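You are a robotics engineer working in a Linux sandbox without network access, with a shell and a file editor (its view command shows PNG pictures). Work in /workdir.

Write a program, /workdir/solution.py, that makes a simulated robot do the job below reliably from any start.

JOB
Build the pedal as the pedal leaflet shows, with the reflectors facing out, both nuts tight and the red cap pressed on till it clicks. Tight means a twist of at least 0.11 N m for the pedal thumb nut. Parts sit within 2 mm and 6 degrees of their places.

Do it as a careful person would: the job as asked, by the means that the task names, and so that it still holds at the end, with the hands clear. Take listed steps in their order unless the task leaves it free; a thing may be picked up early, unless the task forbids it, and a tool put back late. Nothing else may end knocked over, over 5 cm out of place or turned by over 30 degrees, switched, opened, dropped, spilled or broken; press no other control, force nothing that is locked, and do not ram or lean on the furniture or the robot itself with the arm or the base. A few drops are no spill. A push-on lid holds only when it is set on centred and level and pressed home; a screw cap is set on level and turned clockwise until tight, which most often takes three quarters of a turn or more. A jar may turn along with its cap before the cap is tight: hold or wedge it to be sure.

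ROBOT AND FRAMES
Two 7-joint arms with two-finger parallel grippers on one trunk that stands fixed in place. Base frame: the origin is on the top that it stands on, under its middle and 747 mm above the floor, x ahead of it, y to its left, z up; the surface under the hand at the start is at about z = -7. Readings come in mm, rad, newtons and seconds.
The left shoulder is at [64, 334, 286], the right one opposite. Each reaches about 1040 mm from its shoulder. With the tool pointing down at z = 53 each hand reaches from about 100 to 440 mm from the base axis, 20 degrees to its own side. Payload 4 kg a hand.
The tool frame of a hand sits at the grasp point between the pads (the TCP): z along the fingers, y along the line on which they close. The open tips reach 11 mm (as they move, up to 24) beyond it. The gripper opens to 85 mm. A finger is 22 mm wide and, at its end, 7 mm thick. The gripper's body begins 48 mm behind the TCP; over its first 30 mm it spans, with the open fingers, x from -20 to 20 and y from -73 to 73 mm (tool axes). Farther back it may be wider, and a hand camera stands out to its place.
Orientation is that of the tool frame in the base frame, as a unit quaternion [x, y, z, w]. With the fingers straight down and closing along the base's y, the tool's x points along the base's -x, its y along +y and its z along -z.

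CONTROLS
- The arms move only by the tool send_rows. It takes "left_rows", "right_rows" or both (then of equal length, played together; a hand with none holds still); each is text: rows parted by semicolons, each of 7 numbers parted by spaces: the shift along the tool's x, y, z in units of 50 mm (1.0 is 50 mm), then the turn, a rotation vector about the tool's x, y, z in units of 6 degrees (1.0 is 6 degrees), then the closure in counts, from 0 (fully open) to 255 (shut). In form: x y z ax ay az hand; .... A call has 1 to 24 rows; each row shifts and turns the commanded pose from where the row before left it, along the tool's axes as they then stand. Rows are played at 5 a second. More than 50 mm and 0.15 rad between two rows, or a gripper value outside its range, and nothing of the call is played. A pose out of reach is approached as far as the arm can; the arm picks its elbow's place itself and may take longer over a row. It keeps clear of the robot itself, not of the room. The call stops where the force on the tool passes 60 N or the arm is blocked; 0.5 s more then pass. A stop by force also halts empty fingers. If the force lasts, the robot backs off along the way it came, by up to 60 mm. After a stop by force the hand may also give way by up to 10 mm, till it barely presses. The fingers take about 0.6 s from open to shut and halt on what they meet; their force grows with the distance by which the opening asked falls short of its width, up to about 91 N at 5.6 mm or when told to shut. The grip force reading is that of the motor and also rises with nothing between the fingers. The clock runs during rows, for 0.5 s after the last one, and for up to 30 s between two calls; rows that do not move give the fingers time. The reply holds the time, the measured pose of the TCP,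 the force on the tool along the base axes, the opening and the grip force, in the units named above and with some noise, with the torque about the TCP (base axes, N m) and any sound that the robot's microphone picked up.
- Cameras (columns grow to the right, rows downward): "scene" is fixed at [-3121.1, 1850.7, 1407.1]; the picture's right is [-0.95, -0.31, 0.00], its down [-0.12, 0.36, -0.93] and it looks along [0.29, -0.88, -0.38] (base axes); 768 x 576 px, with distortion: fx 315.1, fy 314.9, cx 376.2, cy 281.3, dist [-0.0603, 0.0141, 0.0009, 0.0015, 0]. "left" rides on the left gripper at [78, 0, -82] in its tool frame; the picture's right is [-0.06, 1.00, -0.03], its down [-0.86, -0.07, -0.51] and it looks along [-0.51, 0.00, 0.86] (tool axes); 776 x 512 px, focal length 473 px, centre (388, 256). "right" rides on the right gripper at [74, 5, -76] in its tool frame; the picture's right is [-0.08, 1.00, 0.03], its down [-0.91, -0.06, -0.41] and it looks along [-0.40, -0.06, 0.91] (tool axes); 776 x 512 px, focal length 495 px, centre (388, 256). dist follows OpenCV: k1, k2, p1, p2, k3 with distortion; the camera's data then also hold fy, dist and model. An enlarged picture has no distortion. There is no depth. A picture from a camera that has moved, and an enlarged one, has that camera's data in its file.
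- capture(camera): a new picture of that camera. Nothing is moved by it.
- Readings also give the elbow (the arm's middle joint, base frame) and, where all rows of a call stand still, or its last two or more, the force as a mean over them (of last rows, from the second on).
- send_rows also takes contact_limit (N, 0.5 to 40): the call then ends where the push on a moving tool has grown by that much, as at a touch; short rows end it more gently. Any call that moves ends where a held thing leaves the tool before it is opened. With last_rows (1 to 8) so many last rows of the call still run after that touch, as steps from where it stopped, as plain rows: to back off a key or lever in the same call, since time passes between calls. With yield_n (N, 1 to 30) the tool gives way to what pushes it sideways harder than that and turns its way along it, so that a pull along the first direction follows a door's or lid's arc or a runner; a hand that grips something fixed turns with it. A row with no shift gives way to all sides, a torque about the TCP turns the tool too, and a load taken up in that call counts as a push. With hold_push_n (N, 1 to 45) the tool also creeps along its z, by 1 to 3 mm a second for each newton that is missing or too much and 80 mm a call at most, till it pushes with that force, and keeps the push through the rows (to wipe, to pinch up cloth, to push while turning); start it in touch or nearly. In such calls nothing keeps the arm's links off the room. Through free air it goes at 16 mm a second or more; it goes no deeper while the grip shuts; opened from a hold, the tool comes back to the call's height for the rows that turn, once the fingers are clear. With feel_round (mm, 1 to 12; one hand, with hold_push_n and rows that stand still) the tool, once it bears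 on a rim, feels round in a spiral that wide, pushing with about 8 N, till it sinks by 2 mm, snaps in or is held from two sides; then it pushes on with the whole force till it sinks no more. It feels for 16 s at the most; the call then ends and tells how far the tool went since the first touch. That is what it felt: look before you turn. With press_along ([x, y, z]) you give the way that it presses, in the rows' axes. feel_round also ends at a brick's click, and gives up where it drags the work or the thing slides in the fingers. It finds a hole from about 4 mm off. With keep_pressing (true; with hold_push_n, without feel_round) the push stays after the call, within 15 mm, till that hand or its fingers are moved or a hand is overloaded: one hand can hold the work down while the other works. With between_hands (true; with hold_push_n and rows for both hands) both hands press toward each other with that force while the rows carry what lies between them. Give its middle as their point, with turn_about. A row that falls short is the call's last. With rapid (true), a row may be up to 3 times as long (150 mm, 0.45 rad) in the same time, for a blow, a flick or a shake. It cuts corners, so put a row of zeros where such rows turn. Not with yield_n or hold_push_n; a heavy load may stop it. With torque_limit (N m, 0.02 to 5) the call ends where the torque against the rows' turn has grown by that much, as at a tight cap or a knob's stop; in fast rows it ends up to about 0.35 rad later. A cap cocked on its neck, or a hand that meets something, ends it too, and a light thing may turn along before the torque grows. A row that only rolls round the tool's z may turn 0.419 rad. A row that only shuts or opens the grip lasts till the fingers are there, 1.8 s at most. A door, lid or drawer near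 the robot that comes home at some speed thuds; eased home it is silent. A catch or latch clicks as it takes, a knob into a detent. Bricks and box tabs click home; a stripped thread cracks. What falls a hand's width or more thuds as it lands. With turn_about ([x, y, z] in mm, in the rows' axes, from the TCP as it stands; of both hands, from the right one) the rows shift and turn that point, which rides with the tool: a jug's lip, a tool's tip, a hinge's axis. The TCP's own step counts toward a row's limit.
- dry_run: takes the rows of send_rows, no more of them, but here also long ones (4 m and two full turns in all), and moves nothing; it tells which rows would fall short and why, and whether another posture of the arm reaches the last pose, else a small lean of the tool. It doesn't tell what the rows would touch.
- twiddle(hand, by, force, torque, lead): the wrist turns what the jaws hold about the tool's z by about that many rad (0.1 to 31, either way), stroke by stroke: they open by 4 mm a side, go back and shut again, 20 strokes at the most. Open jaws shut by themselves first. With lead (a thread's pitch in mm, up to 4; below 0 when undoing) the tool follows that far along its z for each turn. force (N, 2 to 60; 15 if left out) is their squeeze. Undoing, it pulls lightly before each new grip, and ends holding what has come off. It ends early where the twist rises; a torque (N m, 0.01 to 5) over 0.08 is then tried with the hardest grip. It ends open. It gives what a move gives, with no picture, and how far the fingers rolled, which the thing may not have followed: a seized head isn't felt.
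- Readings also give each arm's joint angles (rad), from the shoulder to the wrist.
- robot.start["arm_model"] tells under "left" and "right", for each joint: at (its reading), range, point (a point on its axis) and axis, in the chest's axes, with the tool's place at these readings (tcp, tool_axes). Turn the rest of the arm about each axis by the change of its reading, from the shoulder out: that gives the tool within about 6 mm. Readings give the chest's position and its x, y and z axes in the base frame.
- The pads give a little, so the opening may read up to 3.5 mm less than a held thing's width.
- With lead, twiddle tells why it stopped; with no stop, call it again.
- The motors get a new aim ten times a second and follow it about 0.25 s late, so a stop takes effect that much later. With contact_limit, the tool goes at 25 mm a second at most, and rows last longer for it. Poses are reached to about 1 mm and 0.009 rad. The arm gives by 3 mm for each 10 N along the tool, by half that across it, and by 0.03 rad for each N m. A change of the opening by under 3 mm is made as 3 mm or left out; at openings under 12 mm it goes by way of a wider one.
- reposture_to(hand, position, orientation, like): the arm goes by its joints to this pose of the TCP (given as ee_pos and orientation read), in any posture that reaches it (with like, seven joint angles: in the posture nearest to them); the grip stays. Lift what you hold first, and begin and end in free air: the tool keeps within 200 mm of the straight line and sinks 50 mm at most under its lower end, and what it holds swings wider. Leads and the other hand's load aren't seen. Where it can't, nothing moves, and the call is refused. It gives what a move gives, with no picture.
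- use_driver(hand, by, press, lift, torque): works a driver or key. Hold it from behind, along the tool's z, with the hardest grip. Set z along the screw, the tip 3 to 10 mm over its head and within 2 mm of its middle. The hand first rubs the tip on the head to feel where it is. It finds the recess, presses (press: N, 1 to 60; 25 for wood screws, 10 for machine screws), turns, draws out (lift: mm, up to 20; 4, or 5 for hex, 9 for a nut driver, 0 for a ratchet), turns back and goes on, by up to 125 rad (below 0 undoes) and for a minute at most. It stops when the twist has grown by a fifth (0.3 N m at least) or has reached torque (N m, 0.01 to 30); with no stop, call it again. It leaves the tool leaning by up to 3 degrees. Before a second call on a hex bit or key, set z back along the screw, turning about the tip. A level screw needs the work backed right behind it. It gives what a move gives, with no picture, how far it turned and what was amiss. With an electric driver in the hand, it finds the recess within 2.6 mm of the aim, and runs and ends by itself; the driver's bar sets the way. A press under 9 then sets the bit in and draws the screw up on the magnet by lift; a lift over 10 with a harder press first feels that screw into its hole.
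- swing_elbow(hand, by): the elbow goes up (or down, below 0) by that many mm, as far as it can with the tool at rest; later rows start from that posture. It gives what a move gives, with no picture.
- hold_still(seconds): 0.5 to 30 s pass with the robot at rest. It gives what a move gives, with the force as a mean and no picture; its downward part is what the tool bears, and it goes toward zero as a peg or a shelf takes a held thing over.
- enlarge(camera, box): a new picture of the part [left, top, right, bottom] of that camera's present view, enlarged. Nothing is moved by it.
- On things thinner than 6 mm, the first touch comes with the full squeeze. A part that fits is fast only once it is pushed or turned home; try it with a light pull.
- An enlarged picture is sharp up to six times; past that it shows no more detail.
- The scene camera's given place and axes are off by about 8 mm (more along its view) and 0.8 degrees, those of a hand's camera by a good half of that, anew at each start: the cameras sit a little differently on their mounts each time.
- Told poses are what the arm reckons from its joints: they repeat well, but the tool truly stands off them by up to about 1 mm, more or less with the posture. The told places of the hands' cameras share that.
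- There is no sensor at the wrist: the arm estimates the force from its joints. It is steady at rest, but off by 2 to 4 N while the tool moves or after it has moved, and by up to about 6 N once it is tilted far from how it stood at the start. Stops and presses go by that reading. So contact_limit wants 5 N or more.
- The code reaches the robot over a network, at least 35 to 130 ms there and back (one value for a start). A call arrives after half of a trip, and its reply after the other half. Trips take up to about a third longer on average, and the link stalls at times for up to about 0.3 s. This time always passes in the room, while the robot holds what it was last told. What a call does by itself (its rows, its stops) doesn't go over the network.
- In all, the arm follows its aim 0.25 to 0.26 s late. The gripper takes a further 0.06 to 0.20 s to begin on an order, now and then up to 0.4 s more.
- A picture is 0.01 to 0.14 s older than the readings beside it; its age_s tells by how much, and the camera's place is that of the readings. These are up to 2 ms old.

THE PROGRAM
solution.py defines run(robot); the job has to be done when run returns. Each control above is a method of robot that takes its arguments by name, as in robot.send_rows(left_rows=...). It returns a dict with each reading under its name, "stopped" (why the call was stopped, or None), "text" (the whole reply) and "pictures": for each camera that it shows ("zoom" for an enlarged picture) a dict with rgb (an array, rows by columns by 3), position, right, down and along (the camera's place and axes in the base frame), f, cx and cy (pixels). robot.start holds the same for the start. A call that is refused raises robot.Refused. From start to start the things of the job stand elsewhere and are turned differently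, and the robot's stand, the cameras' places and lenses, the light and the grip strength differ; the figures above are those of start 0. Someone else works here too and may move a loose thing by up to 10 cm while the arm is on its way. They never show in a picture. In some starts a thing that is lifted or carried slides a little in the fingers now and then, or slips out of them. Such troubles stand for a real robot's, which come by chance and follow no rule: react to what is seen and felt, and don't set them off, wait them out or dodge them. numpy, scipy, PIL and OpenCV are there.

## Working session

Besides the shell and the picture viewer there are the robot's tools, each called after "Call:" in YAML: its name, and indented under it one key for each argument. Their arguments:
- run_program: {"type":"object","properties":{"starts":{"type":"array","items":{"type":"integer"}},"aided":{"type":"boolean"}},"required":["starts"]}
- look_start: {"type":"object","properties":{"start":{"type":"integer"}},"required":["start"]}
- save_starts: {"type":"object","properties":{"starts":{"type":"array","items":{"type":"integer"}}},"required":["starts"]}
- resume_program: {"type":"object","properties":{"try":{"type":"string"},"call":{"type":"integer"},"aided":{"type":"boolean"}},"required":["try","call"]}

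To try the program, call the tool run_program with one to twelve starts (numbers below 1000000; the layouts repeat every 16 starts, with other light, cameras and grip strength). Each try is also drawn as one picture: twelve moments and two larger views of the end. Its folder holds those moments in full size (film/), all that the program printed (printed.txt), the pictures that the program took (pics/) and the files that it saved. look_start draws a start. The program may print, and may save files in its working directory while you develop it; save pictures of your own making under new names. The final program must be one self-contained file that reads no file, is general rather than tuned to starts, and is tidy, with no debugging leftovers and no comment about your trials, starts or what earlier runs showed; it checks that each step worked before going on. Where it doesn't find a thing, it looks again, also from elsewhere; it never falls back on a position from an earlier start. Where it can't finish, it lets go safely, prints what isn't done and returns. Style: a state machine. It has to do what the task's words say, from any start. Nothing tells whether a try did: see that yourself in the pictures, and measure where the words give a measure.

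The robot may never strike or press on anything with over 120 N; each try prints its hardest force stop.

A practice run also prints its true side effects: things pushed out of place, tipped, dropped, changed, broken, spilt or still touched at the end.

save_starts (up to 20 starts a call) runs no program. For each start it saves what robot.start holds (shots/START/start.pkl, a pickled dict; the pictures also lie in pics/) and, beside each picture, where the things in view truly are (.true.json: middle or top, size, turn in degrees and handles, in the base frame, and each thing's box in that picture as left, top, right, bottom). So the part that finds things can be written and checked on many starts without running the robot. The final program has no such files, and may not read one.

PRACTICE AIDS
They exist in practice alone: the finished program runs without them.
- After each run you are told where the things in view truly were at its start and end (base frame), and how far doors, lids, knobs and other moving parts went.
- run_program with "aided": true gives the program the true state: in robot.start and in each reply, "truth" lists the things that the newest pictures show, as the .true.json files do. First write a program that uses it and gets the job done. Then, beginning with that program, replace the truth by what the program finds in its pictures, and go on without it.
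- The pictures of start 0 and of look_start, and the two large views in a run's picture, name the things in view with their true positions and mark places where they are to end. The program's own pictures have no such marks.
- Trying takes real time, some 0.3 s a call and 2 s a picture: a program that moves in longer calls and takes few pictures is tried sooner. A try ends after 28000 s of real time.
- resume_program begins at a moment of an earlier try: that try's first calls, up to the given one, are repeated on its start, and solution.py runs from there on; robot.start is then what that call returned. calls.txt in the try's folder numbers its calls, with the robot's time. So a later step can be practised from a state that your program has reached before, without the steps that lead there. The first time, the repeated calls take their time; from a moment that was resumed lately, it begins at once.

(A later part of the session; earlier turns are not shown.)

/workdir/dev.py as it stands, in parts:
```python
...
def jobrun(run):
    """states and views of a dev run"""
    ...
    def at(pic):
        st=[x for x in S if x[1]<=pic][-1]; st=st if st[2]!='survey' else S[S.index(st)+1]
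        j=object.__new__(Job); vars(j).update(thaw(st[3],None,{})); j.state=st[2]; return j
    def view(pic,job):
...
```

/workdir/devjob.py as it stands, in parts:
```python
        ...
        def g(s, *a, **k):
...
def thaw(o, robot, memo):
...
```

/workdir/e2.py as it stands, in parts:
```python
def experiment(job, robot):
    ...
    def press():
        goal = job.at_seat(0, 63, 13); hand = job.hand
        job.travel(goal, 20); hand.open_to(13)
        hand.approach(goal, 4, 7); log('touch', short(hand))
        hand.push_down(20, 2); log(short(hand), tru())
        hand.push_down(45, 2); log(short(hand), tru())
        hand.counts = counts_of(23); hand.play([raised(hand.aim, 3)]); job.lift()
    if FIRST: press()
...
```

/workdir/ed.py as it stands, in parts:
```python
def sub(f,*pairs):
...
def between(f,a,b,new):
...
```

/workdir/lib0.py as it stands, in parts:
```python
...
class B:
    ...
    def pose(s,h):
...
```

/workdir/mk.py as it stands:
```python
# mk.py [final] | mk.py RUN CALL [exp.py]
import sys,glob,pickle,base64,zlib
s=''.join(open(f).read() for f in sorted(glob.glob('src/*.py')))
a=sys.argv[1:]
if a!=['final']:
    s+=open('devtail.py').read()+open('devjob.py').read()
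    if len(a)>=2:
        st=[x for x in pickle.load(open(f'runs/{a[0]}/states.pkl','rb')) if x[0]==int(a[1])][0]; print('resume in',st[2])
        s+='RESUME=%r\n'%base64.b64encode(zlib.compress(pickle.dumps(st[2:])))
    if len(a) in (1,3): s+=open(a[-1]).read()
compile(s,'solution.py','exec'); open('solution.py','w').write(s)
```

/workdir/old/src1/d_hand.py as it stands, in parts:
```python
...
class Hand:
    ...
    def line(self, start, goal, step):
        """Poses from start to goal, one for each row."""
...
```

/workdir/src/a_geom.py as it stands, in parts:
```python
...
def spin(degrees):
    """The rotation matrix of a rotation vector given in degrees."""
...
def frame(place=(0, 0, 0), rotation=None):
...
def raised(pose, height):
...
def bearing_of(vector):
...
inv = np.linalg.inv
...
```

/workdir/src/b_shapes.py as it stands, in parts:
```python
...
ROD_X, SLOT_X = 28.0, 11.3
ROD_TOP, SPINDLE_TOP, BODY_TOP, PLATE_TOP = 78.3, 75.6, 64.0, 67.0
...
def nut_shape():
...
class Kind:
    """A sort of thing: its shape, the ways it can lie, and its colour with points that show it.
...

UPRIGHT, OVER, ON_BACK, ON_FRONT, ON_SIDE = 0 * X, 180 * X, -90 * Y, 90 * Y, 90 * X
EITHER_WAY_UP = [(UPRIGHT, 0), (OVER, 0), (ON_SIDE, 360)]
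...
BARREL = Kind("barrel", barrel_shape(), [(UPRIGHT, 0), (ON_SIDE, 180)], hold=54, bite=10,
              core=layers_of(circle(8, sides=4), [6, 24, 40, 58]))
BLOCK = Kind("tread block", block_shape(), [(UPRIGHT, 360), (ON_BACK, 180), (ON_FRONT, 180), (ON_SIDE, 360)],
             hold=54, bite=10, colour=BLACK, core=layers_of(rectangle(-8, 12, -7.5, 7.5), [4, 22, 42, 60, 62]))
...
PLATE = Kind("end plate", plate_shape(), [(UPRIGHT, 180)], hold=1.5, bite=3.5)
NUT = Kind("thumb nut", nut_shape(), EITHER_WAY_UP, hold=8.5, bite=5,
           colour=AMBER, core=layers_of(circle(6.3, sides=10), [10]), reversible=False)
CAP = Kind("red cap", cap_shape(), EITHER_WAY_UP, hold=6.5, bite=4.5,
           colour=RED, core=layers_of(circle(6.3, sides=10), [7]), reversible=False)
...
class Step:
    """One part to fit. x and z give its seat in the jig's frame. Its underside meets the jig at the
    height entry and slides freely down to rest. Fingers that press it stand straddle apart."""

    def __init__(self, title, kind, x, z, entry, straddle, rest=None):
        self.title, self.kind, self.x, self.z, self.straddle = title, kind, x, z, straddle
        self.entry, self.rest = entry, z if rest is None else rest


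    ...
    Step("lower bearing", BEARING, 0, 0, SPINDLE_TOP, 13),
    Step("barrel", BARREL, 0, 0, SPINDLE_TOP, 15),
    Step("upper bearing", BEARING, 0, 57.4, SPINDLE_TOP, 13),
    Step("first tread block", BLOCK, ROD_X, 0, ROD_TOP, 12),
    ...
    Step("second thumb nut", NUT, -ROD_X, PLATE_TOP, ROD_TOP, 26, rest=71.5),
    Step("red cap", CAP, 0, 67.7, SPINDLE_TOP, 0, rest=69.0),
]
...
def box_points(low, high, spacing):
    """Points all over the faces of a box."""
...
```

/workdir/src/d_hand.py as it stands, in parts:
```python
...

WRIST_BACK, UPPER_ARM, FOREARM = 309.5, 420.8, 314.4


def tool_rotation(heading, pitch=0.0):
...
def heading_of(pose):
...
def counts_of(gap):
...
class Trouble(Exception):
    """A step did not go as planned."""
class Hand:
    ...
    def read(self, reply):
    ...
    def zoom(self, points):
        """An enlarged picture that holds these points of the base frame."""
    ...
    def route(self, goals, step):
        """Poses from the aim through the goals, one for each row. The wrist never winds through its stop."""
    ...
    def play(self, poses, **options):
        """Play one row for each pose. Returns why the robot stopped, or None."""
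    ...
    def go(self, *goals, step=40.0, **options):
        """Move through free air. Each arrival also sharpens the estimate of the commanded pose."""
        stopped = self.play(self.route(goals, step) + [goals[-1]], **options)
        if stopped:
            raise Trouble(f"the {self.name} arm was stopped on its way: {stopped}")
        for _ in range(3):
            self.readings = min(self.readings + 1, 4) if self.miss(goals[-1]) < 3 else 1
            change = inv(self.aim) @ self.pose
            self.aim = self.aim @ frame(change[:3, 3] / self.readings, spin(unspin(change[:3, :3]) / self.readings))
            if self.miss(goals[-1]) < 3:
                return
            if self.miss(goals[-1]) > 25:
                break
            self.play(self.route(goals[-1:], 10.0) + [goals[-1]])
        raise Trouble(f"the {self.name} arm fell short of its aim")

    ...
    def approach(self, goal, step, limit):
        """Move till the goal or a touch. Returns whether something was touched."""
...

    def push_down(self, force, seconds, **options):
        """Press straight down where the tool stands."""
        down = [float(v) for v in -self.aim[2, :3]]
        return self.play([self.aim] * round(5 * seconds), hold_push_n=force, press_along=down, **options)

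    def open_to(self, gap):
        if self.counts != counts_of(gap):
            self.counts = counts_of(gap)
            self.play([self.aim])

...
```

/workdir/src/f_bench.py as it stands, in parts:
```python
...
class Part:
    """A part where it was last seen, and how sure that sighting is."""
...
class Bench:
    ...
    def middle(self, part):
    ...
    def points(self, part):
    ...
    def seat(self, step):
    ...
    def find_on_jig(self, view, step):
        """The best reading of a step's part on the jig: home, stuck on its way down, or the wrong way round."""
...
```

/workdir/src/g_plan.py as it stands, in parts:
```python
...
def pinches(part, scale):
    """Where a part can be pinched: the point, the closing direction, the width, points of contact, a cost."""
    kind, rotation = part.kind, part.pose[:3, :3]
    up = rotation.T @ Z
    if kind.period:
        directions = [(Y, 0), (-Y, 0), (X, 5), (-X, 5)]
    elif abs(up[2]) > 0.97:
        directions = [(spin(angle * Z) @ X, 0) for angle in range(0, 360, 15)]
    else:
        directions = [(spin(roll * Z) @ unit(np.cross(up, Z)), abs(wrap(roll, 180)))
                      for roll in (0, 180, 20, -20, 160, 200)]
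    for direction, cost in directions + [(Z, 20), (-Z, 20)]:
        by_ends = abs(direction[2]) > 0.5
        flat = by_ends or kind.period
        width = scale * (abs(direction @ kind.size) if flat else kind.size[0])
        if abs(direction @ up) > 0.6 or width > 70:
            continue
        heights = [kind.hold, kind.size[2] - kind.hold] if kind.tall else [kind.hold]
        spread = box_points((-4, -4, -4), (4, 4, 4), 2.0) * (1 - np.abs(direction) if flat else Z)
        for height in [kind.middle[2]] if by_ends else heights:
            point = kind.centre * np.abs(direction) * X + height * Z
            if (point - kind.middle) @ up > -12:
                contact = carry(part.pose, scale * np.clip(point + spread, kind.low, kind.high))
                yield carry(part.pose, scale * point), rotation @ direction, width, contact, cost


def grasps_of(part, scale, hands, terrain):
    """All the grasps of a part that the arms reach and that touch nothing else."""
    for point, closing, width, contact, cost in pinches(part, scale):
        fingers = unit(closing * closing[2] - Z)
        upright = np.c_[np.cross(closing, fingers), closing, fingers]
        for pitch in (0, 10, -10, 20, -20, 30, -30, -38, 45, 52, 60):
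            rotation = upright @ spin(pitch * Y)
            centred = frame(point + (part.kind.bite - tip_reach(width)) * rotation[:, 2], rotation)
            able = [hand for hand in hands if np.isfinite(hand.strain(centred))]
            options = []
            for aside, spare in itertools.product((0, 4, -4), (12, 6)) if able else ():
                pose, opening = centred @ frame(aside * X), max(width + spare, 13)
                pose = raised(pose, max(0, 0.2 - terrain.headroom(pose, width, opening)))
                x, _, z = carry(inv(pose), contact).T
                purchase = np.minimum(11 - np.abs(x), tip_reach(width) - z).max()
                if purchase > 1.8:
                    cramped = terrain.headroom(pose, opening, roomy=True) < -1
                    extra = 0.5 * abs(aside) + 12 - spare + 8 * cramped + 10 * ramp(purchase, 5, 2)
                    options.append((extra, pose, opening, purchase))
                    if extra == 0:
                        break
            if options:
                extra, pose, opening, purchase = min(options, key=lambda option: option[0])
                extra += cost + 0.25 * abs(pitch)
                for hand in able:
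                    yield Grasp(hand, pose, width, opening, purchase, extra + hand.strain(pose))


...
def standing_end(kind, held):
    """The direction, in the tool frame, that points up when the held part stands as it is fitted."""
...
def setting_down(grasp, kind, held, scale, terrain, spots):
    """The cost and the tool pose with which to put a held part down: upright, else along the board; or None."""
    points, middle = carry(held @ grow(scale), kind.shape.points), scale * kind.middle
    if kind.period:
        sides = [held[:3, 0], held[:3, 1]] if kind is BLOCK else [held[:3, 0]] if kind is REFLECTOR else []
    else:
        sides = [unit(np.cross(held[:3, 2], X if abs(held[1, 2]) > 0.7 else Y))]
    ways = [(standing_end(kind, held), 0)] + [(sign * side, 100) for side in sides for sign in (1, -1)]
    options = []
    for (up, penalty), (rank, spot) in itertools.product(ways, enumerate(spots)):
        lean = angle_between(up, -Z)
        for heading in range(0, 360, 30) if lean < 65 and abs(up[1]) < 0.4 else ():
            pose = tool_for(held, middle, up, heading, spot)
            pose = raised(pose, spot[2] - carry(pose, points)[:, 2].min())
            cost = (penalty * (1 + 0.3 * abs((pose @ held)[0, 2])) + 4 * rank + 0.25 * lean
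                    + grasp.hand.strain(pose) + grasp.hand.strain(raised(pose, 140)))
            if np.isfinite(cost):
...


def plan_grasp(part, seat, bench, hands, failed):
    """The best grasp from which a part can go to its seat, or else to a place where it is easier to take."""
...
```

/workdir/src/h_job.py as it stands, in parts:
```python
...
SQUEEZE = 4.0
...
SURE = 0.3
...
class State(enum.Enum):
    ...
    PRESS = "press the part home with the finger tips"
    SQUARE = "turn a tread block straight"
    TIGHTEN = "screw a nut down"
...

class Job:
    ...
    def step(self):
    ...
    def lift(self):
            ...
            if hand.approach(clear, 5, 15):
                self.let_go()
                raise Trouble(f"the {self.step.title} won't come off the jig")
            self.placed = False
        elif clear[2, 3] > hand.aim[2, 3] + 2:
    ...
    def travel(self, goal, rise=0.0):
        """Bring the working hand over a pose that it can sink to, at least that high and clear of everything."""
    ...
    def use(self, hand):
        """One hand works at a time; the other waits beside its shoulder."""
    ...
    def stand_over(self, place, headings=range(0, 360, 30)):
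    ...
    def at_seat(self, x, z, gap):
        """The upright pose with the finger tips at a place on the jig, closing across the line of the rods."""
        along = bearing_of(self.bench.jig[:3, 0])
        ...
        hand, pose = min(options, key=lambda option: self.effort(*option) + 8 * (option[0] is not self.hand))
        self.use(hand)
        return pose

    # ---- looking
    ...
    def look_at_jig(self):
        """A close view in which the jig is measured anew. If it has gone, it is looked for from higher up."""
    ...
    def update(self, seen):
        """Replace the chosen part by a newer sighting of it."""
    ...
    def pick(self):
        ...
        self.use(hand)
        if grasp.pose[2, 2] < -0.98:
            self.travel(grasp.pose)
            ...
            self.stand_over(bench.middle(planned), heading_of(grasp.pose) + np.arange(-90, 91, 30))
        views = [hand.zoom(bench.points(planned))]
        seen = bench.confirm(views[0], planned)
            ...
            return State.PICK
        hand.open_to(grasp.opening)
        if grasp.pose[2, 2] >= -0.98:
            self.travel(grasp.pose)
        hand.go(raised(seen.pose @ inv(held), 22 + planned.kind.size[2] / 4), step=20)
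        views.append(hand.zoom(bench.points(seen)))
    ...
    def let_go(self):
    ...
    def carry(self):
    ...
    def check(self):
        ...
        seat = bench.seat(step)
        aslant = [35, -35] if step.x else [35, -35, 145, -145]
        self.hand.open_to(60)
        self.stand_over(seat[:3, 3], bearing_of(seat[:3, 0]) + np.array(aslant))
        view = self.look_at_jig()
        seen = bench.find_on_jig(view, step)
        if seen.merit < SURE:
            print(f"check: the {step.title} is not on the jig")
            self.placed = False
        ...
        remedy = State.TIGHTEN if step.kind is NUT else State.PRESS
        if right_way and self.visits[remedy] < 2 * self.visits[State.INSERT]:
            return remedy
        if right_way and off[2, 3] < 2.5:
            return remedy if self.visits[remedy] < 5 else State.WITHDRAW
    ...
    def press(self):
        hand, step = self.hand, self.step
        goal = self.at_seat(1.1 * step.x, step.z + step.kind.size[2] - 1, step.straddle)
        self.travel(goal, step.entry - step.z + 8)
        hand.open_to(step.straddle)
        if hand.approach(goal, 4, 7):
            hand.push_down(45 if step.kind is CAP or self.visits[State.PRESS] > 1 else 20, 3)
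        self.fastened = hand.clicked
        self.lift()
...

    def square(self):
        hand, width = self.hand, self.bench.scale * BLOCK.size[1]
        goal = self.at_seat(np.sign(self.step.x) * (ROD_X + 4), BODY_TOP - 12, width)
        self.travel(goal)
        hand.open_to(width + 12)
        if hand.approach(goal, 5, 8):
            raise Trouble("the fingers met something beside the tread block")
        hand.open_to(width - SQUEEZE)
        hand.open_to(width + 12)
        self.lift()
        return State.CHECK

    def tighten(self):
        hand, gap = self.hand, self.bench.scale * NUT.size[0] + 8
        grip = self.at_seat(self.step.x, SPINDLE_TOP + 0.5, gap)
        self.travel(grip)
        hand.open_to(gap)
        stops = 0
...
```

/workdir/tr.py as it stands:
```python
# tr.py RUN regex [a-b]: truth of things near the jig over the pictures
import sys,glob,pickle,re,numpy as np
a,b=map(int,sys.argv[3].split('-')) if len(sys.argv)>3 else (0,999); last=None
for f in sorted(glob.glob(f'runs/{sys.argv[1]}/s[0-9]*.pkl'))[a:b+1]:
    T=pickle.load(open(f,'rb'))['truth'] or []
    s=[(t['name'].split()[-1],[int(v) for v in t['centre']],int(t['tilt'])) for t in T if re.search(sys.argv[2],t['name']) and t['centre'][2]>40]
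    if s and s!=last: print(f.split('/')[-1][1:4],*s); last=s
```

```bash
cd /workdir && sed -i "s/int(t\['tilt'\])) for/int(t['yaw']),int(t['tilt']),t['size']) for/" tr.py && python3 tr.py 019_start1 'bearing|barrel' 45-49 | cut -c1-250; for r in 018_start4 015_start3; do python3 tr.py $r 'bearing|barrel' | cut -c1-250 | awk 'NR<9'; done; python3 tr.py 019_start0 'bearing|barrel' 48-49; grep -A12 "INSERT upper" runs/018_start4/log.txt runs/015_start3/log.txt -h | cut -c1-160 | grep -v follow_jig | head -24; python3 mv.py 015_start3 0-220 | grep -B2 -A1 hold_push | cut -c1-200;  python3 mv.py 018_start4 0-290 | grep -B2 -A1 hold_push | cut -c1-200
```

```text
045 ('bearing', [215, -65, 50], -115, 1, [18.0, 18.0, 6.0])
047 ('bearing', [215, -65, 50], -115, 1, [18.0, 18.0, 6.0]) ('bearing', [216, -66, 141], -35, 0, [18.0, 18.0, 6.0]) ('barrel', [213, -65, 82], -62, 2, [24.0, 22.0, 60.0])
048 ('bearing', [215, -65, 50], -114, 0, [18.0, 18.0, 6.0]) ('bearing', [215, -65, 109], -34, 2, [18.0, 18.0, 6.0]) ('barrel', [215, -65, 77], -61, 0, [24.0, 22.0, 60.0])
049 ('bearing', [215, -65, 50], -117, 0, [18.0, 18.0, 6.0]) ('bearing', [215, -65, 104], -34, 4, [18.0, 18.0, 6.0]) ('barrel', [215, -65, 77], -61, 0, [24.0, 22.0, 60.0])
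022 ('bearing', [208, -66, 138], -115, 1, [18.0, 18.0, 6.0])
023 ('bearing', [209, -67, 48], -113, 0, [18.0, 18.0, 6.0])
026 ('bearing', [209, -67, 48], -113, 0, [18.0, 18.0, 6.0]) ('barrel', [209, -67, 169], 42, 1, [24.0, 23.0, 62.0])
027 ('bearing', [209, -67, 48], -112, 0, [18.0, 18.0, 6.0]) ('barrel', [209, -67, 75], 44, 0, [24.0, 23.0, 62.0])
028 ('bearing', [209, -67, 48], -112, 0, [18.0, 18.0, 6.0])
041 ('bearing', [209, -67, 48], -112, 0, [18.0, 18.0, 6.0]) ('bearing', [181, -288, 147], 65, 0, [18.0, 18.0, 6.0])
042 ('bearing', [209, -67, 48], -112, 0, [18.0, 18.0, 6.0])
050 ('bearing', [209, -67, 48], -112, 0, [18.0, 18.0, 6.0]) ('barrel', [209, -67, 75], 44, 0, [24.0, 23.0, 62.0])
000 ('barrel', [207, -317, 41], 6, 0, [25.0, 24.0, 64.0])
022 ('bearing', [214, -19, 151], -82, 0, [19.0, 19.0, 6.0]) ('barrel', [207, -317, 41], 6, 0, [25.0, 24.0, 64.0])
023 ('bearing', [213, -18, 53], -69, 0, [19.0, 19.0, 6.0]) ('barrel', [207, -317, 41], 6, 0, [25.0, 24.0, 64.0])
026 ('bearing', [213, -18, 53], -69, 0, [19.0, 19.0, 6.0]) ('barrel', [213, -18, 176], -3, 0, [25.0, 24.0, 64.0])
027 ('bearing', [214, -18, 53], -74, 0, [19.0, 19.0, 6.0]) ('barrel', [214, -19, 82], -3, 0, [25.0, 24.0, 64.0])
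030 ('bearing', [214, -18, 150], 36, 0, [19.0, 19.0, 6.0]) ('bearing', [214, -18, 53], -74, 0, [19.0, 19.0, 6.0]) ('barrel', [214, -19, 82], -3, 0, [25.0, 24.0, 64.0])
031 ('bearing', [214, -18, 116], 38, 8, [19.0, 19.0, 6.0]) ('bearing', [214, -18, 53], -74, 0, [19.0, 19.0, 6.0]) ('barrel', [214, -18, 82], -3, 0, [25.0, 24.0, 64.0])
032 ('bearing', [214, -18, 110], 41, 0, [19.0, 19.0, 6.0]) ('bearing', [214, -18, 53], -74, 0, [19.0, 19.0, 6.0]) ('barrel', [214, -19, 82], -3, 0, [25.0, 24.0, 64.0])
048 ('bearing', [205, -107, 144], -111, 0, [19.0, 19.0, 6.0]) ('barrel', [206, -106, 80], -26, 0, [25.0, 24.0, 63.0])
049 ('bearing', [206, -106, 108], -112, 0, [19.0, 19.0, 6.0]) ('barrel', [206, -106, 80], -26, 0, [25.0, 24.0, 63.0])
INSERT upper bearing call 244 t440
CHECK upper bearing call 249 t448
    find_on_jig #55 0.1s upper bearing m0.68 [ 0.45 -0.21  4.21] yaw0.0 tilt[ 1.6 -0.3] | err[-0.9 -0.8 -0.6] yaw-104 tilt8
  >> check: the upper bearing stands 4.2 mm high
PRESS upper bearing call 253 t452
CHECK upper bearing call 260 t464
    find_on_jig #56 0.1s upper bearing m0.64 [-0.13 -0.14  0.08] yaw-0.0 tilt[-0.9 -0.6] | err[-0.5  0.3 -0.7] yaw-104 tilt4
  >> The upper bearing is home.
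CHOOSE first tread block call 264 t468
PICK first tread block call 264 t468
    plan right [187.33 113.87  70.83] head5 pitch0 w19.4 open31 cost1 seat
--
INSERT upper bearing call 123 t208
CHECK upper bearing call 128 t215
    find_on_jig #31 0.1s upper bearing m0.59 [0.22 0.13 5.92] yaw-0.0 tilt[2.4 1.8] | err[-0.1 -0.9  0.4] yaw38 tilt8
  >> check: the upper bearing stands 5.9 mm high
PRESS upper bearing call 132 t219
CHECK upper bearing call 137 t226
    find_on_jig #32 0.1s upper bearing m0.39 [0.09 0.06 3.81] yaw-0.0 tilt[0.8 0.9] | err[-0.4 -0.6  4.5] yaw41 tilt0
  >> check: the upper bearing stands 3.8 mm high
PRESS upper bearing call 141 t229
CHECK upper bearing call 146 t236
97 t153 l 11 193 {cl7} [212.9 -17.3 186.3] F [0.1 0.4 -0.2] g 24.8 43.1 
98 t157 l 18 193 {cl10} [213.1 -17.9 123.1] F [-0.8 -0.2 -0.6] g 24.8 42.9 ["stopped in row 18 (left hand): TOUCH"]
99 t175 l 5 193 {'hold_push_n': 12 'press_along': [-0.008623190580514788 0.0023808809259425992 0.9999599851945219] 'feel_round': 3} [214.3 -18.9 117.6] F [-4.0 4.6 8.4] g 24.8 43.3 ['the left tool wen
100 t175 l 1 193 {cl10} [214.3 -18.9 117.6] F [-3.9 4.4 8.4] g 24.8 42.7 
--
179 t271 l 3 208  [215.9 -45.2 199.9] F [-0.6 0.3 -1.3] g 19.2 35.8 
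180 t274 l 10 208 {cl7} [216.0 -46.0 194.4] F [-0.8 0.4 -0.9] g 19.2 36.8 ["stopped in row 10 (left hand): TOUCH"]
181 t282 l 5 208 {'hold_push_n': 12 'press_along': [-0.005051641783579665 0.015314977367644485 0.9998699577362644] 'feel_round': 3} [215.3 -45.1 117.1] F [-0.2 0.6 4.2] g 19.2 36.1 ['the left tool wen
182 t284 l 1 172  [215.3 -44.9 117.0] F [-0.8 0.8 -0.7] g 28.3 0.0 
256 t456 r 1 216  [208.6 -66.1 162.3] F [1.3 0.4 0.0] g 13.3 0.1 
257 t458 r 9 216 {cl7} [208.4 -66.5 135.4] F [0.8 -0.7 0.9] g 13.3 0.2 ["stopped in row 9 (right hand): TOUCH"]
258 t462 r 15 216 {'hold_push_n': 20 'press_along': [-5.999100134979757e-05 -0.002827575863620458 0.9999960005999105]} [209.0 -65.3 130.7] F [0.6 -3.0 19.9] g 13.7 1.7 
259 t463 r 4 216  [208.6 -66.8 155.5] F [0.6 0.9 -1.0] g 13.3 0.1 
```

```bash
cd /workdir && sed -i 's/hand.counts = counts_of(23); hand.play(\[raised(hand.aim, 3)\]); job.lift()/hand.play(hand.route([raised(hand.aim, 20)], 4)); log(short(hand)); job.lift()/' e2.py && python3 mk.py 019_start1 150 e2.py
```

```text
resume in press
```

Call:
resume_program:
  try: "019_start1"
  call: 150
  aided: true

```text
start 1: the program ran to its end; ended at 291 s after 33 calls; force stops 0; side effects: none; picture: runs/024_start1/film.png
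truly, at the start (base frame, mm): pedal thumb nut middle [418.0, -186.0, 4.0], turned 86.0 degrees; cassette leaflet middle [569.0, 182.0, 124.0], turned -87.0 degrees; pedal leaflet middle [559.0, -255.0, 124.0], turned -87.0 degrees; pedal board middle [268.0, -63.0, 10.0], turned -87.0 degrees; pedal spindle in its jig middle [216.0, -66.0, 64.0], turned -87.0 degrees; bicycle bell middle [759.0, -33.0, 46.0], turned -18.0 degrees
truly, at the end (base frame, mm): pedal bearing middle [216.0, -66.0, 104.0], turned -98.0 degrees; pedal barrel middle [216.0, -66.0, 77.0], turned -50.0 degrees; rubber tread block middle [193.0, 167.0, 38.0], turned 2.0 degrees; rubber tread block middle [96.0, 83.0, 27.0], turned -98.0 degrees; pedal end plate middle [341.0, -272.0, 21.0], turned 99.0 degrees; pedal thumb nut middle [418.0, -186.0, 4.0], turned 86.0 degrees; dust cap middle [161.0, -346.0, 4.0], turned 159.0 degrees; pedal spindle in its jig middle [216.0, -67.0, 64.0], turned -87.0 degrees; pedal board middle [268.0, -64.0, 10.0], turned -87.0 degrees; hub in its jig middle [353.0, -59.0, -156.0], turned -87.0 degrees; pedal leaflet middle [559.0, -255.0, 124.0], turned -87.0 degrees; twenty-eight tooth sprocket middle [467.0, 55.0, -170.0], turned -87.0 degrees; cassette leaflet middle [569.0, 182.0, 124.0], turned -87.0 degrees; cassette board middle [400.0, -57.0, -223.0], turned -87.0 degrees
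```

```bash
cd /workdir; cat runs/024*/log.txt | cut -c1-260
```

```text
touch p[215.9 -65.2 136.7] F[-0.8  1.1  1.7] Tz0.05 gap13.3 sq0 ["stopped in row 9 (left hand): the force on the tool changed by as much as was asked; the commanded pose now lies on the row's line, as far along as th"]
p[217.8 -65.4 135.4] F[ 1.   5.3 20.3] Tz0.01 gap14.1 sq3  [('bearing', [216.0, -66.0, 108.0], -98.0, 7), ('barrel', [216.0, -66.0, 77.0], -50.0, 0), ('spindle in its jig', [216.0, -66.0, 64.0], -87.0, 0)]
p[216.1 -66.4 130.2] F[-2.2 10.9 44.9] Tz0.04 gap14.1 sq4  [('bearing', [216.0, -67.0, 104.0], -98.0, 1), ('barrel', [216.0, -66.0, 76.0], -51.0, 0), ('spindle in its jig', [216.0, -66.0, 64.0], -87.0, 0)]
p[216.3 -66.2 130.7] F[-0.4  0.1  3. ] Tz-0.09 gap12.9 sq0 
grip p[216.1 -65.6 120.3] F[ 0.6 -0.2  0. ] Tz0.18 gap22.4 sq17  [('bearing', [216.0, -66.0, 104.0], -99.0, 1), ('barrel', [216.0, -66.0, 77.0], -51.0, 0), ('spindle in its jig', [216.0, -66.0, 64.0], -87.0, 0)]
jiggled p[216.1 -65.6 120.3] F[-0.1  0.4  0.6] Tz-0.04 gap22.4 sq17  [('bearing', [216.0, -66.0, 104.0], -98.0, 1), ('barrel', [216.0, -66.0, 77.0], -50.0, 0), ('spindle in its jig', [216.0, -66.0, 64.0], -87.0, 0)]
[('bearing', [216.0, -66.0, 104.0], -98.0, 1), ('barrel', [216.0, -66.0, 77.0], -50.0, 0), ('spindle in its jig', [216.0, -66.0, 64.0], -87.0, 0)]
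touch p[215.8 -66.  130.8] F[-0.3  2.6  5.7] Tz0.23 gap12.9 sq0 
p[215.8 -66.2 130.6] F[-1.7  6.9 21.3] Tz0.23 gap12.9 sq0  [('bearing', [216.0, -67.0, 103.0], -98.0, 2), ('barrel', [216.0, -66.0, 76.0], -50.0, 0), ('spindle in its jig', [216.0, -66.0, 64.0], -87.0, 0)]
p[215.7 -66.4 130.4] F[-2.  11.4 44.8] Tz0.23 gap13.7 sq3  [('bearing', [216.0, -67.0, 103.0], -98.0, 2), ('barrel', [216.0, -67.0, 76.0], -50.0, 0), ('spindle in its jig', [216.0, -67.0, 64.0], -87.0, 0)]
p[215.6 -65.5 131.5] F[-1.   1.5 -0.9] Tz0.11 gap12.9 sq0 
```

```bash
cd /workdir && python3 - <<'E'
from ed import *
sub('src/b_shapes.py','NUT = Kind("thumb nut", nut_shape(), EITHER_WAY_UP,','NUT = Kind("thumb nut", nut_shape(), [*EITHER_WAY_UP, (ON_COLLAR, 360)],',
'UPRIGHT, OVER, ON_BACK, ON_FRONT, ON_SIDE = 0 * X, 180 * X, -90 * Y, 90 * Y, 90 * X','UPRIGHT, OVER, ON_BACK, ON_FRONT, ON_SIDE, ON_COLLAR = 0 * X, 180 * X, -90 * Y, 90 * Y, 90 * X, 51 * X',
'''    height entry and slides freely down to rest. Fingers that press it stand straddle apart."""

    def __init__(self, title, kind, x, z, entry, straddle, rest=None):
        self.title, self.kind, self.x, self.z, self.straddle = title, kind, x, z, straddle
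        self.entry, self.rest = entry, z if rest is None else rest
''','''    height entry and slides freely down to rest. A snug part has to be pressed, by fingers straddle apart."""

    def __init__(self, title, kind, x, z, entry, straddle, rest=None, snug=False):
        self.title, self.kind, self.x, self.z, self.straddle = title, kind, x, z, straddle
        self.entry, self.rest, self.snug = entry, z if rest is None else rest, snug
''','BARREL, 0, 0, SPINDLE_TOP, 15)','BARREL, 0, 0, SPINDLE_TOP, 15, rest=10.0, snug=True)',
'57.4, SPINDLE_TOP, 13)','57.4, SPINDLE_TOP, 13, snug=True)','rest=69.0)','rest=69.0, snug=True)')
f='src/g_plan.py'
between(f,'    for direction, cost in directions + [(Z','def grasps_of','''    if not (kind.reversible or part.upright):
        directions += [(rotation.T @ spin(angle * Z) @ X, 45) for angle in range(0, 360, 15)]
    for direction, cost in directions + [(Z, 20), (-Z, 20)]:
        extent = kind.shape.points @ direction
        width, by_ends = scale * np.ptp(extent), abs(direction[2]) > 0.5
        if abs(direction @ up) > 0.6 or width > 70:
            continue
        heights = [kind.hold, kind.size[2] - kind.hold] if kind.tall else [kind.hold]
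        spread = box_points((-4, -4, -4), (4, 4, 4), 2.0) * (1 - np.abs(direction) if by_ends or kind.period else Z)
        for height in [kind.middle[2]] if by_ends else heights:
            point = height * Z + direction * ((extent.min() + extent.max()) / 2 - height * direction[2])
            if (point - kind.middle) @ up > -12:
                contact = carry(part.pose, scale * np.clip(point + spread, kind.low, kind.high))
                yield carry(part.pose, scale * point), rotation @ direction, width, contact, cost


''')
sub(f,'''    ways = [(standing_end(kind, held), 0)] + [(sign * side, 100) for side in sides for sign in (1, -1)]
''','''    as_found = grasp.pose[2, :3]
    ways = [(standing_end(kind, held), 0), (as_found, 110)] + [(sign * side, 100) for side in sides for sign in (1, -1)]
''')
f='src/d_hand.py'
between(f,'    def push_down','    def open_to','''    def push_down(self, force, seconds, **options):
        """Press straight down where the tool stands, then ease off by as much as the arm has given."""
        down = [float(v) for v in -self.aim[2, :3]]
        if not self.play([self.aim] * round(5 * seconds), hold_push_n=force, press_along=down, **options):
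            self.aim = raised(self.pose, -GIVE * force)
            self.play([self.pose] * 2)

''')
sub(f,'WRIST_BACK, UPPER_ARM, FOREARM = 309.5, 420.8, 314.4\n','WRIST_BACK, UPPER_ARM, FOREARM = 309.5, 420.8, 314.4\nGIVE = 0.4  # mm for each N\n',
'''        stopped = self.play(self.route(goals, step) + [goals[-1]], **options)
''','''        stopped = self.play(self.route(goals, step) + [goals[-1]], **options)
        if stopped and "left the tool" in stopped and len(goals) == 1:
            stopped = self.play(self.route(goals, step) + [goals[-1]], **options)
''')
f='src/h_job.py'
between(f,'''        if grasp.pose[2, 2] < -0.98:''','''        views = [hand.zoom(bench.points(planned))]''','''        hand.counts = counts_of(grasp.opening)
        self.travel(grasp.pose)
        if grasp.pose[2, 2] > -0.98:
            hand.go(raised(grasp.pose, 55), step=20)
''')
sub(f,'''        hand.open_to(grasp.opening)
        if grasp.pose[2, 2] >= -0.98:
            self.travel(grasp.pose)
''','',
'''        self.let_go()
        return {NUT: State.TIGHTEN, CAP: State.PRESS}.get(step.kind, State.CHECK)
''','''        if step.kind is BARREL:
            self.push_over_bearing(home)
        self.let_go()
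        return State.TIGHTEN if step.kind is NUT else State.PRESS if step.snug else State.CHECK

    def push_over_bearing(self, home):
        """Try places ever farther round the barrel's seat, till a firm push sends it down."""
        hand = self.hand
        for count in range(12):
            aim = frame(0.45 * np.sqrt(count) * spin(137.5 * count * Z) @ X) @ home
            hand.play([raised(hand.aim, 2), raised(aim, 9.5)])
            if hand.approach(raised(aim, -1), 2, 7):
                hand.push_down(25, 1.6)
            if hand.pose[2, 3] - home[2, 3] < 3.5:
                return
''',
'''        aslant = [35, -35] if step.x else [35, -35, 145, -145]
        self.hand.open_to(60)
        self.stand_over(seat[:3, 3], bearing_of(seat[:3, 0]) + np.array(aslant))
        view = self.look_at_jig()
        seen = bench.find_on_jig(view, step)
        if seen.merit < SURE:
''','''        self.hand.counts = counts_of(60)
        for aslant in (-1) ** self.visits[State.CHECK] * np.array([35, -35]):
            self.stand_over(seat[:3, 3], bearing_of(seat[:3, 0]) + aslant + np.array([0] if step.x else [0, 180]))
            view = self.look_at_jig()
            seen = bench.find_on_jig(view, step)
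            if seen.merit > SURE:
                break
        else:
''',
'''        if right_way and self.visits[remedy] < 2 * self.visits[State.INSERT]:
            return remedy
''','''        if step.snug and step.kind is not CAP and self.visits[remedy] < 5 * self.visits[State.INSERT]:
            return State.SQUARE
        if right_way and self.visits[remedy] < 2 * self.visits[State.INSERT]:
            return remedy
''',
'''        if hand.approach(goal, 4, 7):
            hand.push_down(45 if step.kind is CAP or self.visits[State.PRESS] > 1 else 20, 3)
''','''        if hand.approach(goal, 4, 7) or step.snug:
            hand.push_down(45 if step.snug or self.visits[State.PRESS] > 1 else 20, 3)
''','SQUARE = "turn a tread block straight"','SQUARE = "set a tread block or the barrel straight"')
between(f,'    def square(self)','    def tighten','''    def square(self):
        kind, x = (BLOCK, np.sign(self.step.x) * (ROD_X + 4)) if self.step.x else (BARREL, 0)
        width = self.bench.scale * kind.size[1]
        goal = self.at_seat(x, BODY_TOP - 12, width)
        hand = self.hand
        hand.counts = counts_of(width + 12)
        self.travel(goal)
        if hand.approach(goal, 5, 8):
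            raise Trouble(f"the fingers met something beside the {kind.name}")
        hand.open_to(width - SQUEEZE)
        if kind is BARREL:
            hand.play([frame(1.6 * np.sin(np.pi * t) * spin(900 * t * Z) @ X) @ goal for t in np.linspace(0, 1, 24)])
        hand.open_to(width + 12)
        self.lift()
        return State.PRESS if kind is BARREL else State.CHECK

''')
sub(f,'''        hand, step = self.hand, self.step
        goal = self.at_seat(1.1 * step.x, step.z + step.kind.size[2] - 1, step.straddle)
''','''        step = self.step
        hand, goal = self.at_seat(1.1 * step.x, step.z + step.kind.size[2] - 1, step.straddle)
''','''        goal = self.at_seat(x, BODY_TOP - 12, width)
        hand = self.hand
''','''        hand, goal = self.at_seat(x, BODY_TOP - 12, width)
''','''        hand, gap = self.hand, self.bench.scale * NUT.size[0] + 8
        grip = self.at_seat(''','''        gap = self.bench.scale * NUT.size[0] + 8
        hand, grip = self.at_seat(''','''        self.use(hand)
        return pose
''','''        self.use(hand)
        return hand, pose
''','"""The upright pose with the finger tips at a place on the jig, closing across the line of the rods."""','"""A hand and its upright pose with the finger tips at a place on the jig, closing across the rods\' line."""')
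E
cat > t8.py <<'E'
exec(open('dev.py').read())
S,at,view=jobrun(sys.argv[1]); st=[x for x in S if x[0]==int(sys.argv[2]) and x[2]=='pick'][0]
j=object.__new__(Job); vars(j).update(thaw(st[3],None,{})); b=j.bench; q=j.part
def lean(P): return round(np.degrees(np.arcsin(P[2,0])))
for n in range(4):
    t0=time.time(); g=plan_grasp(q,b.seat(j.step),b,j.hands,[])
    print('%s %s %d/%d w%.1f pur%.1f c%.0f > %s %d/%d'%(g.hand.name,g.pose[:3,3],heading_of(g.pose),lean(g.pose),g.width,g.purchase,g.cost,g.goal[:3,3],heading_of(g.goal),lean(g.goal)),g.to_seat,time.time()-t0)
    if g.to_seat: break
    b.loose.remove(q); q=Part(q.kind,g.goal@inv(g.pose)@q.pose,1); b.loose.append(q); print(q.pose[:3,2])
E
python3 t8.py 019_start0 409;  sed -i 's/vars(j).update(thaw(st\[3\],None,{}));/& [vars(h).setdefault("barred",[]) for h in j.hands];/' t8.py; python3 t8.py 018_start4 427; python3 t2.py | cut -c1-230
```

```text
right [ 168.03 -302.08   25.72] 0/-38 w20.0 pur3.2 c71 > [308.55   1.23  37.22] 0/-38 False 0.38373231887817383
[ 0.07 -0.78  0.62]
left [301.    -8.7   31.79] -84/-30 w18.2 pur8.7 c8 > [201.9  -71.33 138.32] -84/22 True 0.2541379928588867
left [ 139.36 -174.39   24.48] -32/-19 w17.9 pur1.8 c40 > [317.03  24.72  36.95] -90/-20 False 1.2159924507141113
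[0. 1. 0.]
left [315.43  44.03  25.08] -90/60 w17.9 pur7.1 c41 > [209.88 -50.48 134.17] -92/-30 True 0.955277681350708
[array([ 59.9, 329.9, 285.9]), array([  59.9, -330.1,  285.9])]
1 1.8s ring:L-75/0 c0 rrel:L-85/30 c11 STAGE(29/-60) ring:L-74/0 c0 lock:R81/0 c0 lock:R2/0 c1 ctor:R87/0 c0 ctor:R94/0 c1 late:L-81/0 c7  nut:L-89/0 c2  nut:L-59/0 c0  cap:L0/-10 c11
2 1.3s ring:L-74/0 c0 rrel:L-75/0 c0 ring:L-59/0 c0 lock:R-10/-10 c4 lock:L-100/-30 c13 ctor:L88/0 c7 ctor:R82/0 c3 late:L-94/0 c4  nut:L-59/0 c0  nut:L-59/0 c3  cap:L-74/0 c7
3 1.5s ring:L-30/0 c1 rrel:L-75/0 c4 ring:L-74/0 c0 lock:L-177/0 c3 lock:R-139/0 c12 ctor:R99/0 c1 ctor:R84/0 c1 late:L-68/0 c2  nut:L-14/0 c1  nut:R0/0 c12  cap:L-74/0 c4
4 2.6s ring:L-74/0 c0 rrel:R-15/0 c2 ring:L-29/0 c1 lock:L-70/0 c8 lock:R-175/0 c2 ctor:R79/0 c0 ctor:R81/0 c0 late:L-92/10 c5  nut:L-74/0 c0  nut:L-32/-19 c39 STAGE(-90/-20)  cap:R-14/-10 c4
5 1.4s ring:L-74/0 c0 rrel:L-74/0 c1 ring:L-75/0 c0 lock:R-154/0 c6 lock:R57/0 c0 ctor:R81/0 c0 ctor:R79/0 c0 late:L-89/0 c4  nut:R134/-10 c16  nut:L-14/0 c3  cap:L14/-10 c4
6 1.4s ring:L-75/0 c0 rrel:L-60/0 c12 ring:L-74/0 c0 lock:R133/0 c1 lock:L15/0 c1 ctor:R73/0 c0 ctor:L-94/0 c3 late:L-103/10 c4  nut:L179/0 c8  nut:L-179/0 c4  cap:R-90/-10 c10
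7 1.5s ring:R75/0 c3 rrel:R60/0 c2 ring:R74/0 c0 lock:L40/-20 c7 lock:L44/-10 c11 ctor:L64/0 c5 ctor:L92/-10 c3 late:R95/0 c9  nut:R15/-20 c19  nut:R60/0 c4  cap:R59/0 c1
8 1.3s ring:L-75/0 c0 rrel:L0/0 c21 ring:L-135/0 c1 lock:L77/0 c4 lock:L-41/0 c0 ctor:R82/0 c0 ctor:R82/0 c0 late:L-107/0 c9  nut:L-75/10 c7  nut:L-74/0 c0  cap:L-74/0 c0
9 1.3s ring:L-75/0 c0 rrel:L-75/0 c2 ring:L0/0 c1 lock:R69/0 c0 lock:L-28/0 c0 ctor:R101/0 c1 ctor:R77/0 c0 late:L-86/0 c4  nut:L-74/0 c0  nut:R14/0 c6  cap:R0/0 c6
10 1.3s ring:L-74/0 c0 rrel:R0/-10 c3 ring:L-74/0 c0 lock:R-69/0 c8 lock:R117/0 c1 ctor:R88/0 c8 ctor:R87/0 c0 late:L-85/0 c1  nut:L-60/0 c1  nut:R29/0 c0  cap:L-59/0 c0
11 1.3s ring:L-74/0 c0 rrel:L-59/0 c0 ring:L-74/0 c0 lock:R66/0 c0 lock:R9/-10 c16 ctor:L77/-10 c6 ctor:R108/0 c1 late:L-89/-10 c5  nut:L0/0 c2  nut:R149/0 c14  cap:L0/0 c1
12 1.3s ring:L0/0 c3 rrel:L-90/10 c11 ring:L-74/0 c0 lock:R11/-10 c8 STAGE(59/-10) lock:R91/0 c0 ctor:R76/0 c0 ctor:R91/0 c0 late:L-89/0 c3  nut:R0/-10 c4  nut:L-164/0 c27  cap:L-74/0 c0
13 1.3s ring:L-75/0 c0 rrel:L-75/10 c9 ring:L-75/0 c0 lock:R1/0 c1 lock:L-154/0 c6 STAGE(-59/0) ctor:R78/0 c0 ctor:R92/0 c0 late:L-103/0 c8  nut:L-89/0 c0  nut:L-44/0 c2  cap:R-89/0 c11
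14 1.4s ring:L-75/0 c0 rrel:L15/-20 c6 ring:L-74/0 c0 lock:L95/0 c4 lock:L88/0 c3 ctor:L85/0 c5 ctor:R86/0 c0 late:L-106/-10 c7  nut:L-60/0 c0  nut:L-75/0 c2  cap:L-59/0 c0
15 1.2s ring:L-120/0 c10 rrel:R-30/-10 c3 ring:L-15/0 c11 lock:L65/0 c18 lock:L-88/0 c1 ctor:L-72/0 c0 ctor:L-95/0 c1 late:R-64/-10 c10  nut:R0/-10 c19  nut:L179/0 c2  cap:R-30/-10 c3
16 2.6s ring:L-74/0 c0 rrel:R-15/0 c3 ring:L-75/0 c6 lock:R141/0 c1 lock:L-64/0 c0 ctor:R93/0 c1 ctor:R103/0 c1 late:R84/0 c8  nut:R0/0 c4  nut:L1/-10 c4 STAGE(-90/-10)  cap:L-75/0 c0
17 1.7s ring:L-75/0 c0 rrel:L-84/30 c11 STAGE(29/-60) ring:L-74/0 c0 lock:R-178/0 c2 lock:R82/0 c0 ctor:R86/0 c0 ctor:R94/0 c1 late:L-81/0 c4  nut:L-59/0 c0  nut:L-89/0 c2  cap:L0/0 c15
32 1.3s ring:L-74/0 c0 rrel:R-14/0 c4 ring:L-74/0 c5 lock:R141/0 c1 lock:L-64/0 c0 ctor:R104/0 c1 ctor:R94/0 c1 late:R84/0 c8  nut:R0/0 c4  nut:L0/-10 c14  cap:L-75/0 c0
33 1.8s ring:L-75/0 c0 rrel:L-86/30 c11 STAGE(29/-60) ring:L-74/0 c0 lock:R80/0 c0 lock:R1/0 c1 ctor:R86/0 c0 ctor:R91/0 c0 late:L-81/0 c5  nut:L-90/0 c2  nut:L-59/0 c0  cap:L-15/0 c15
```

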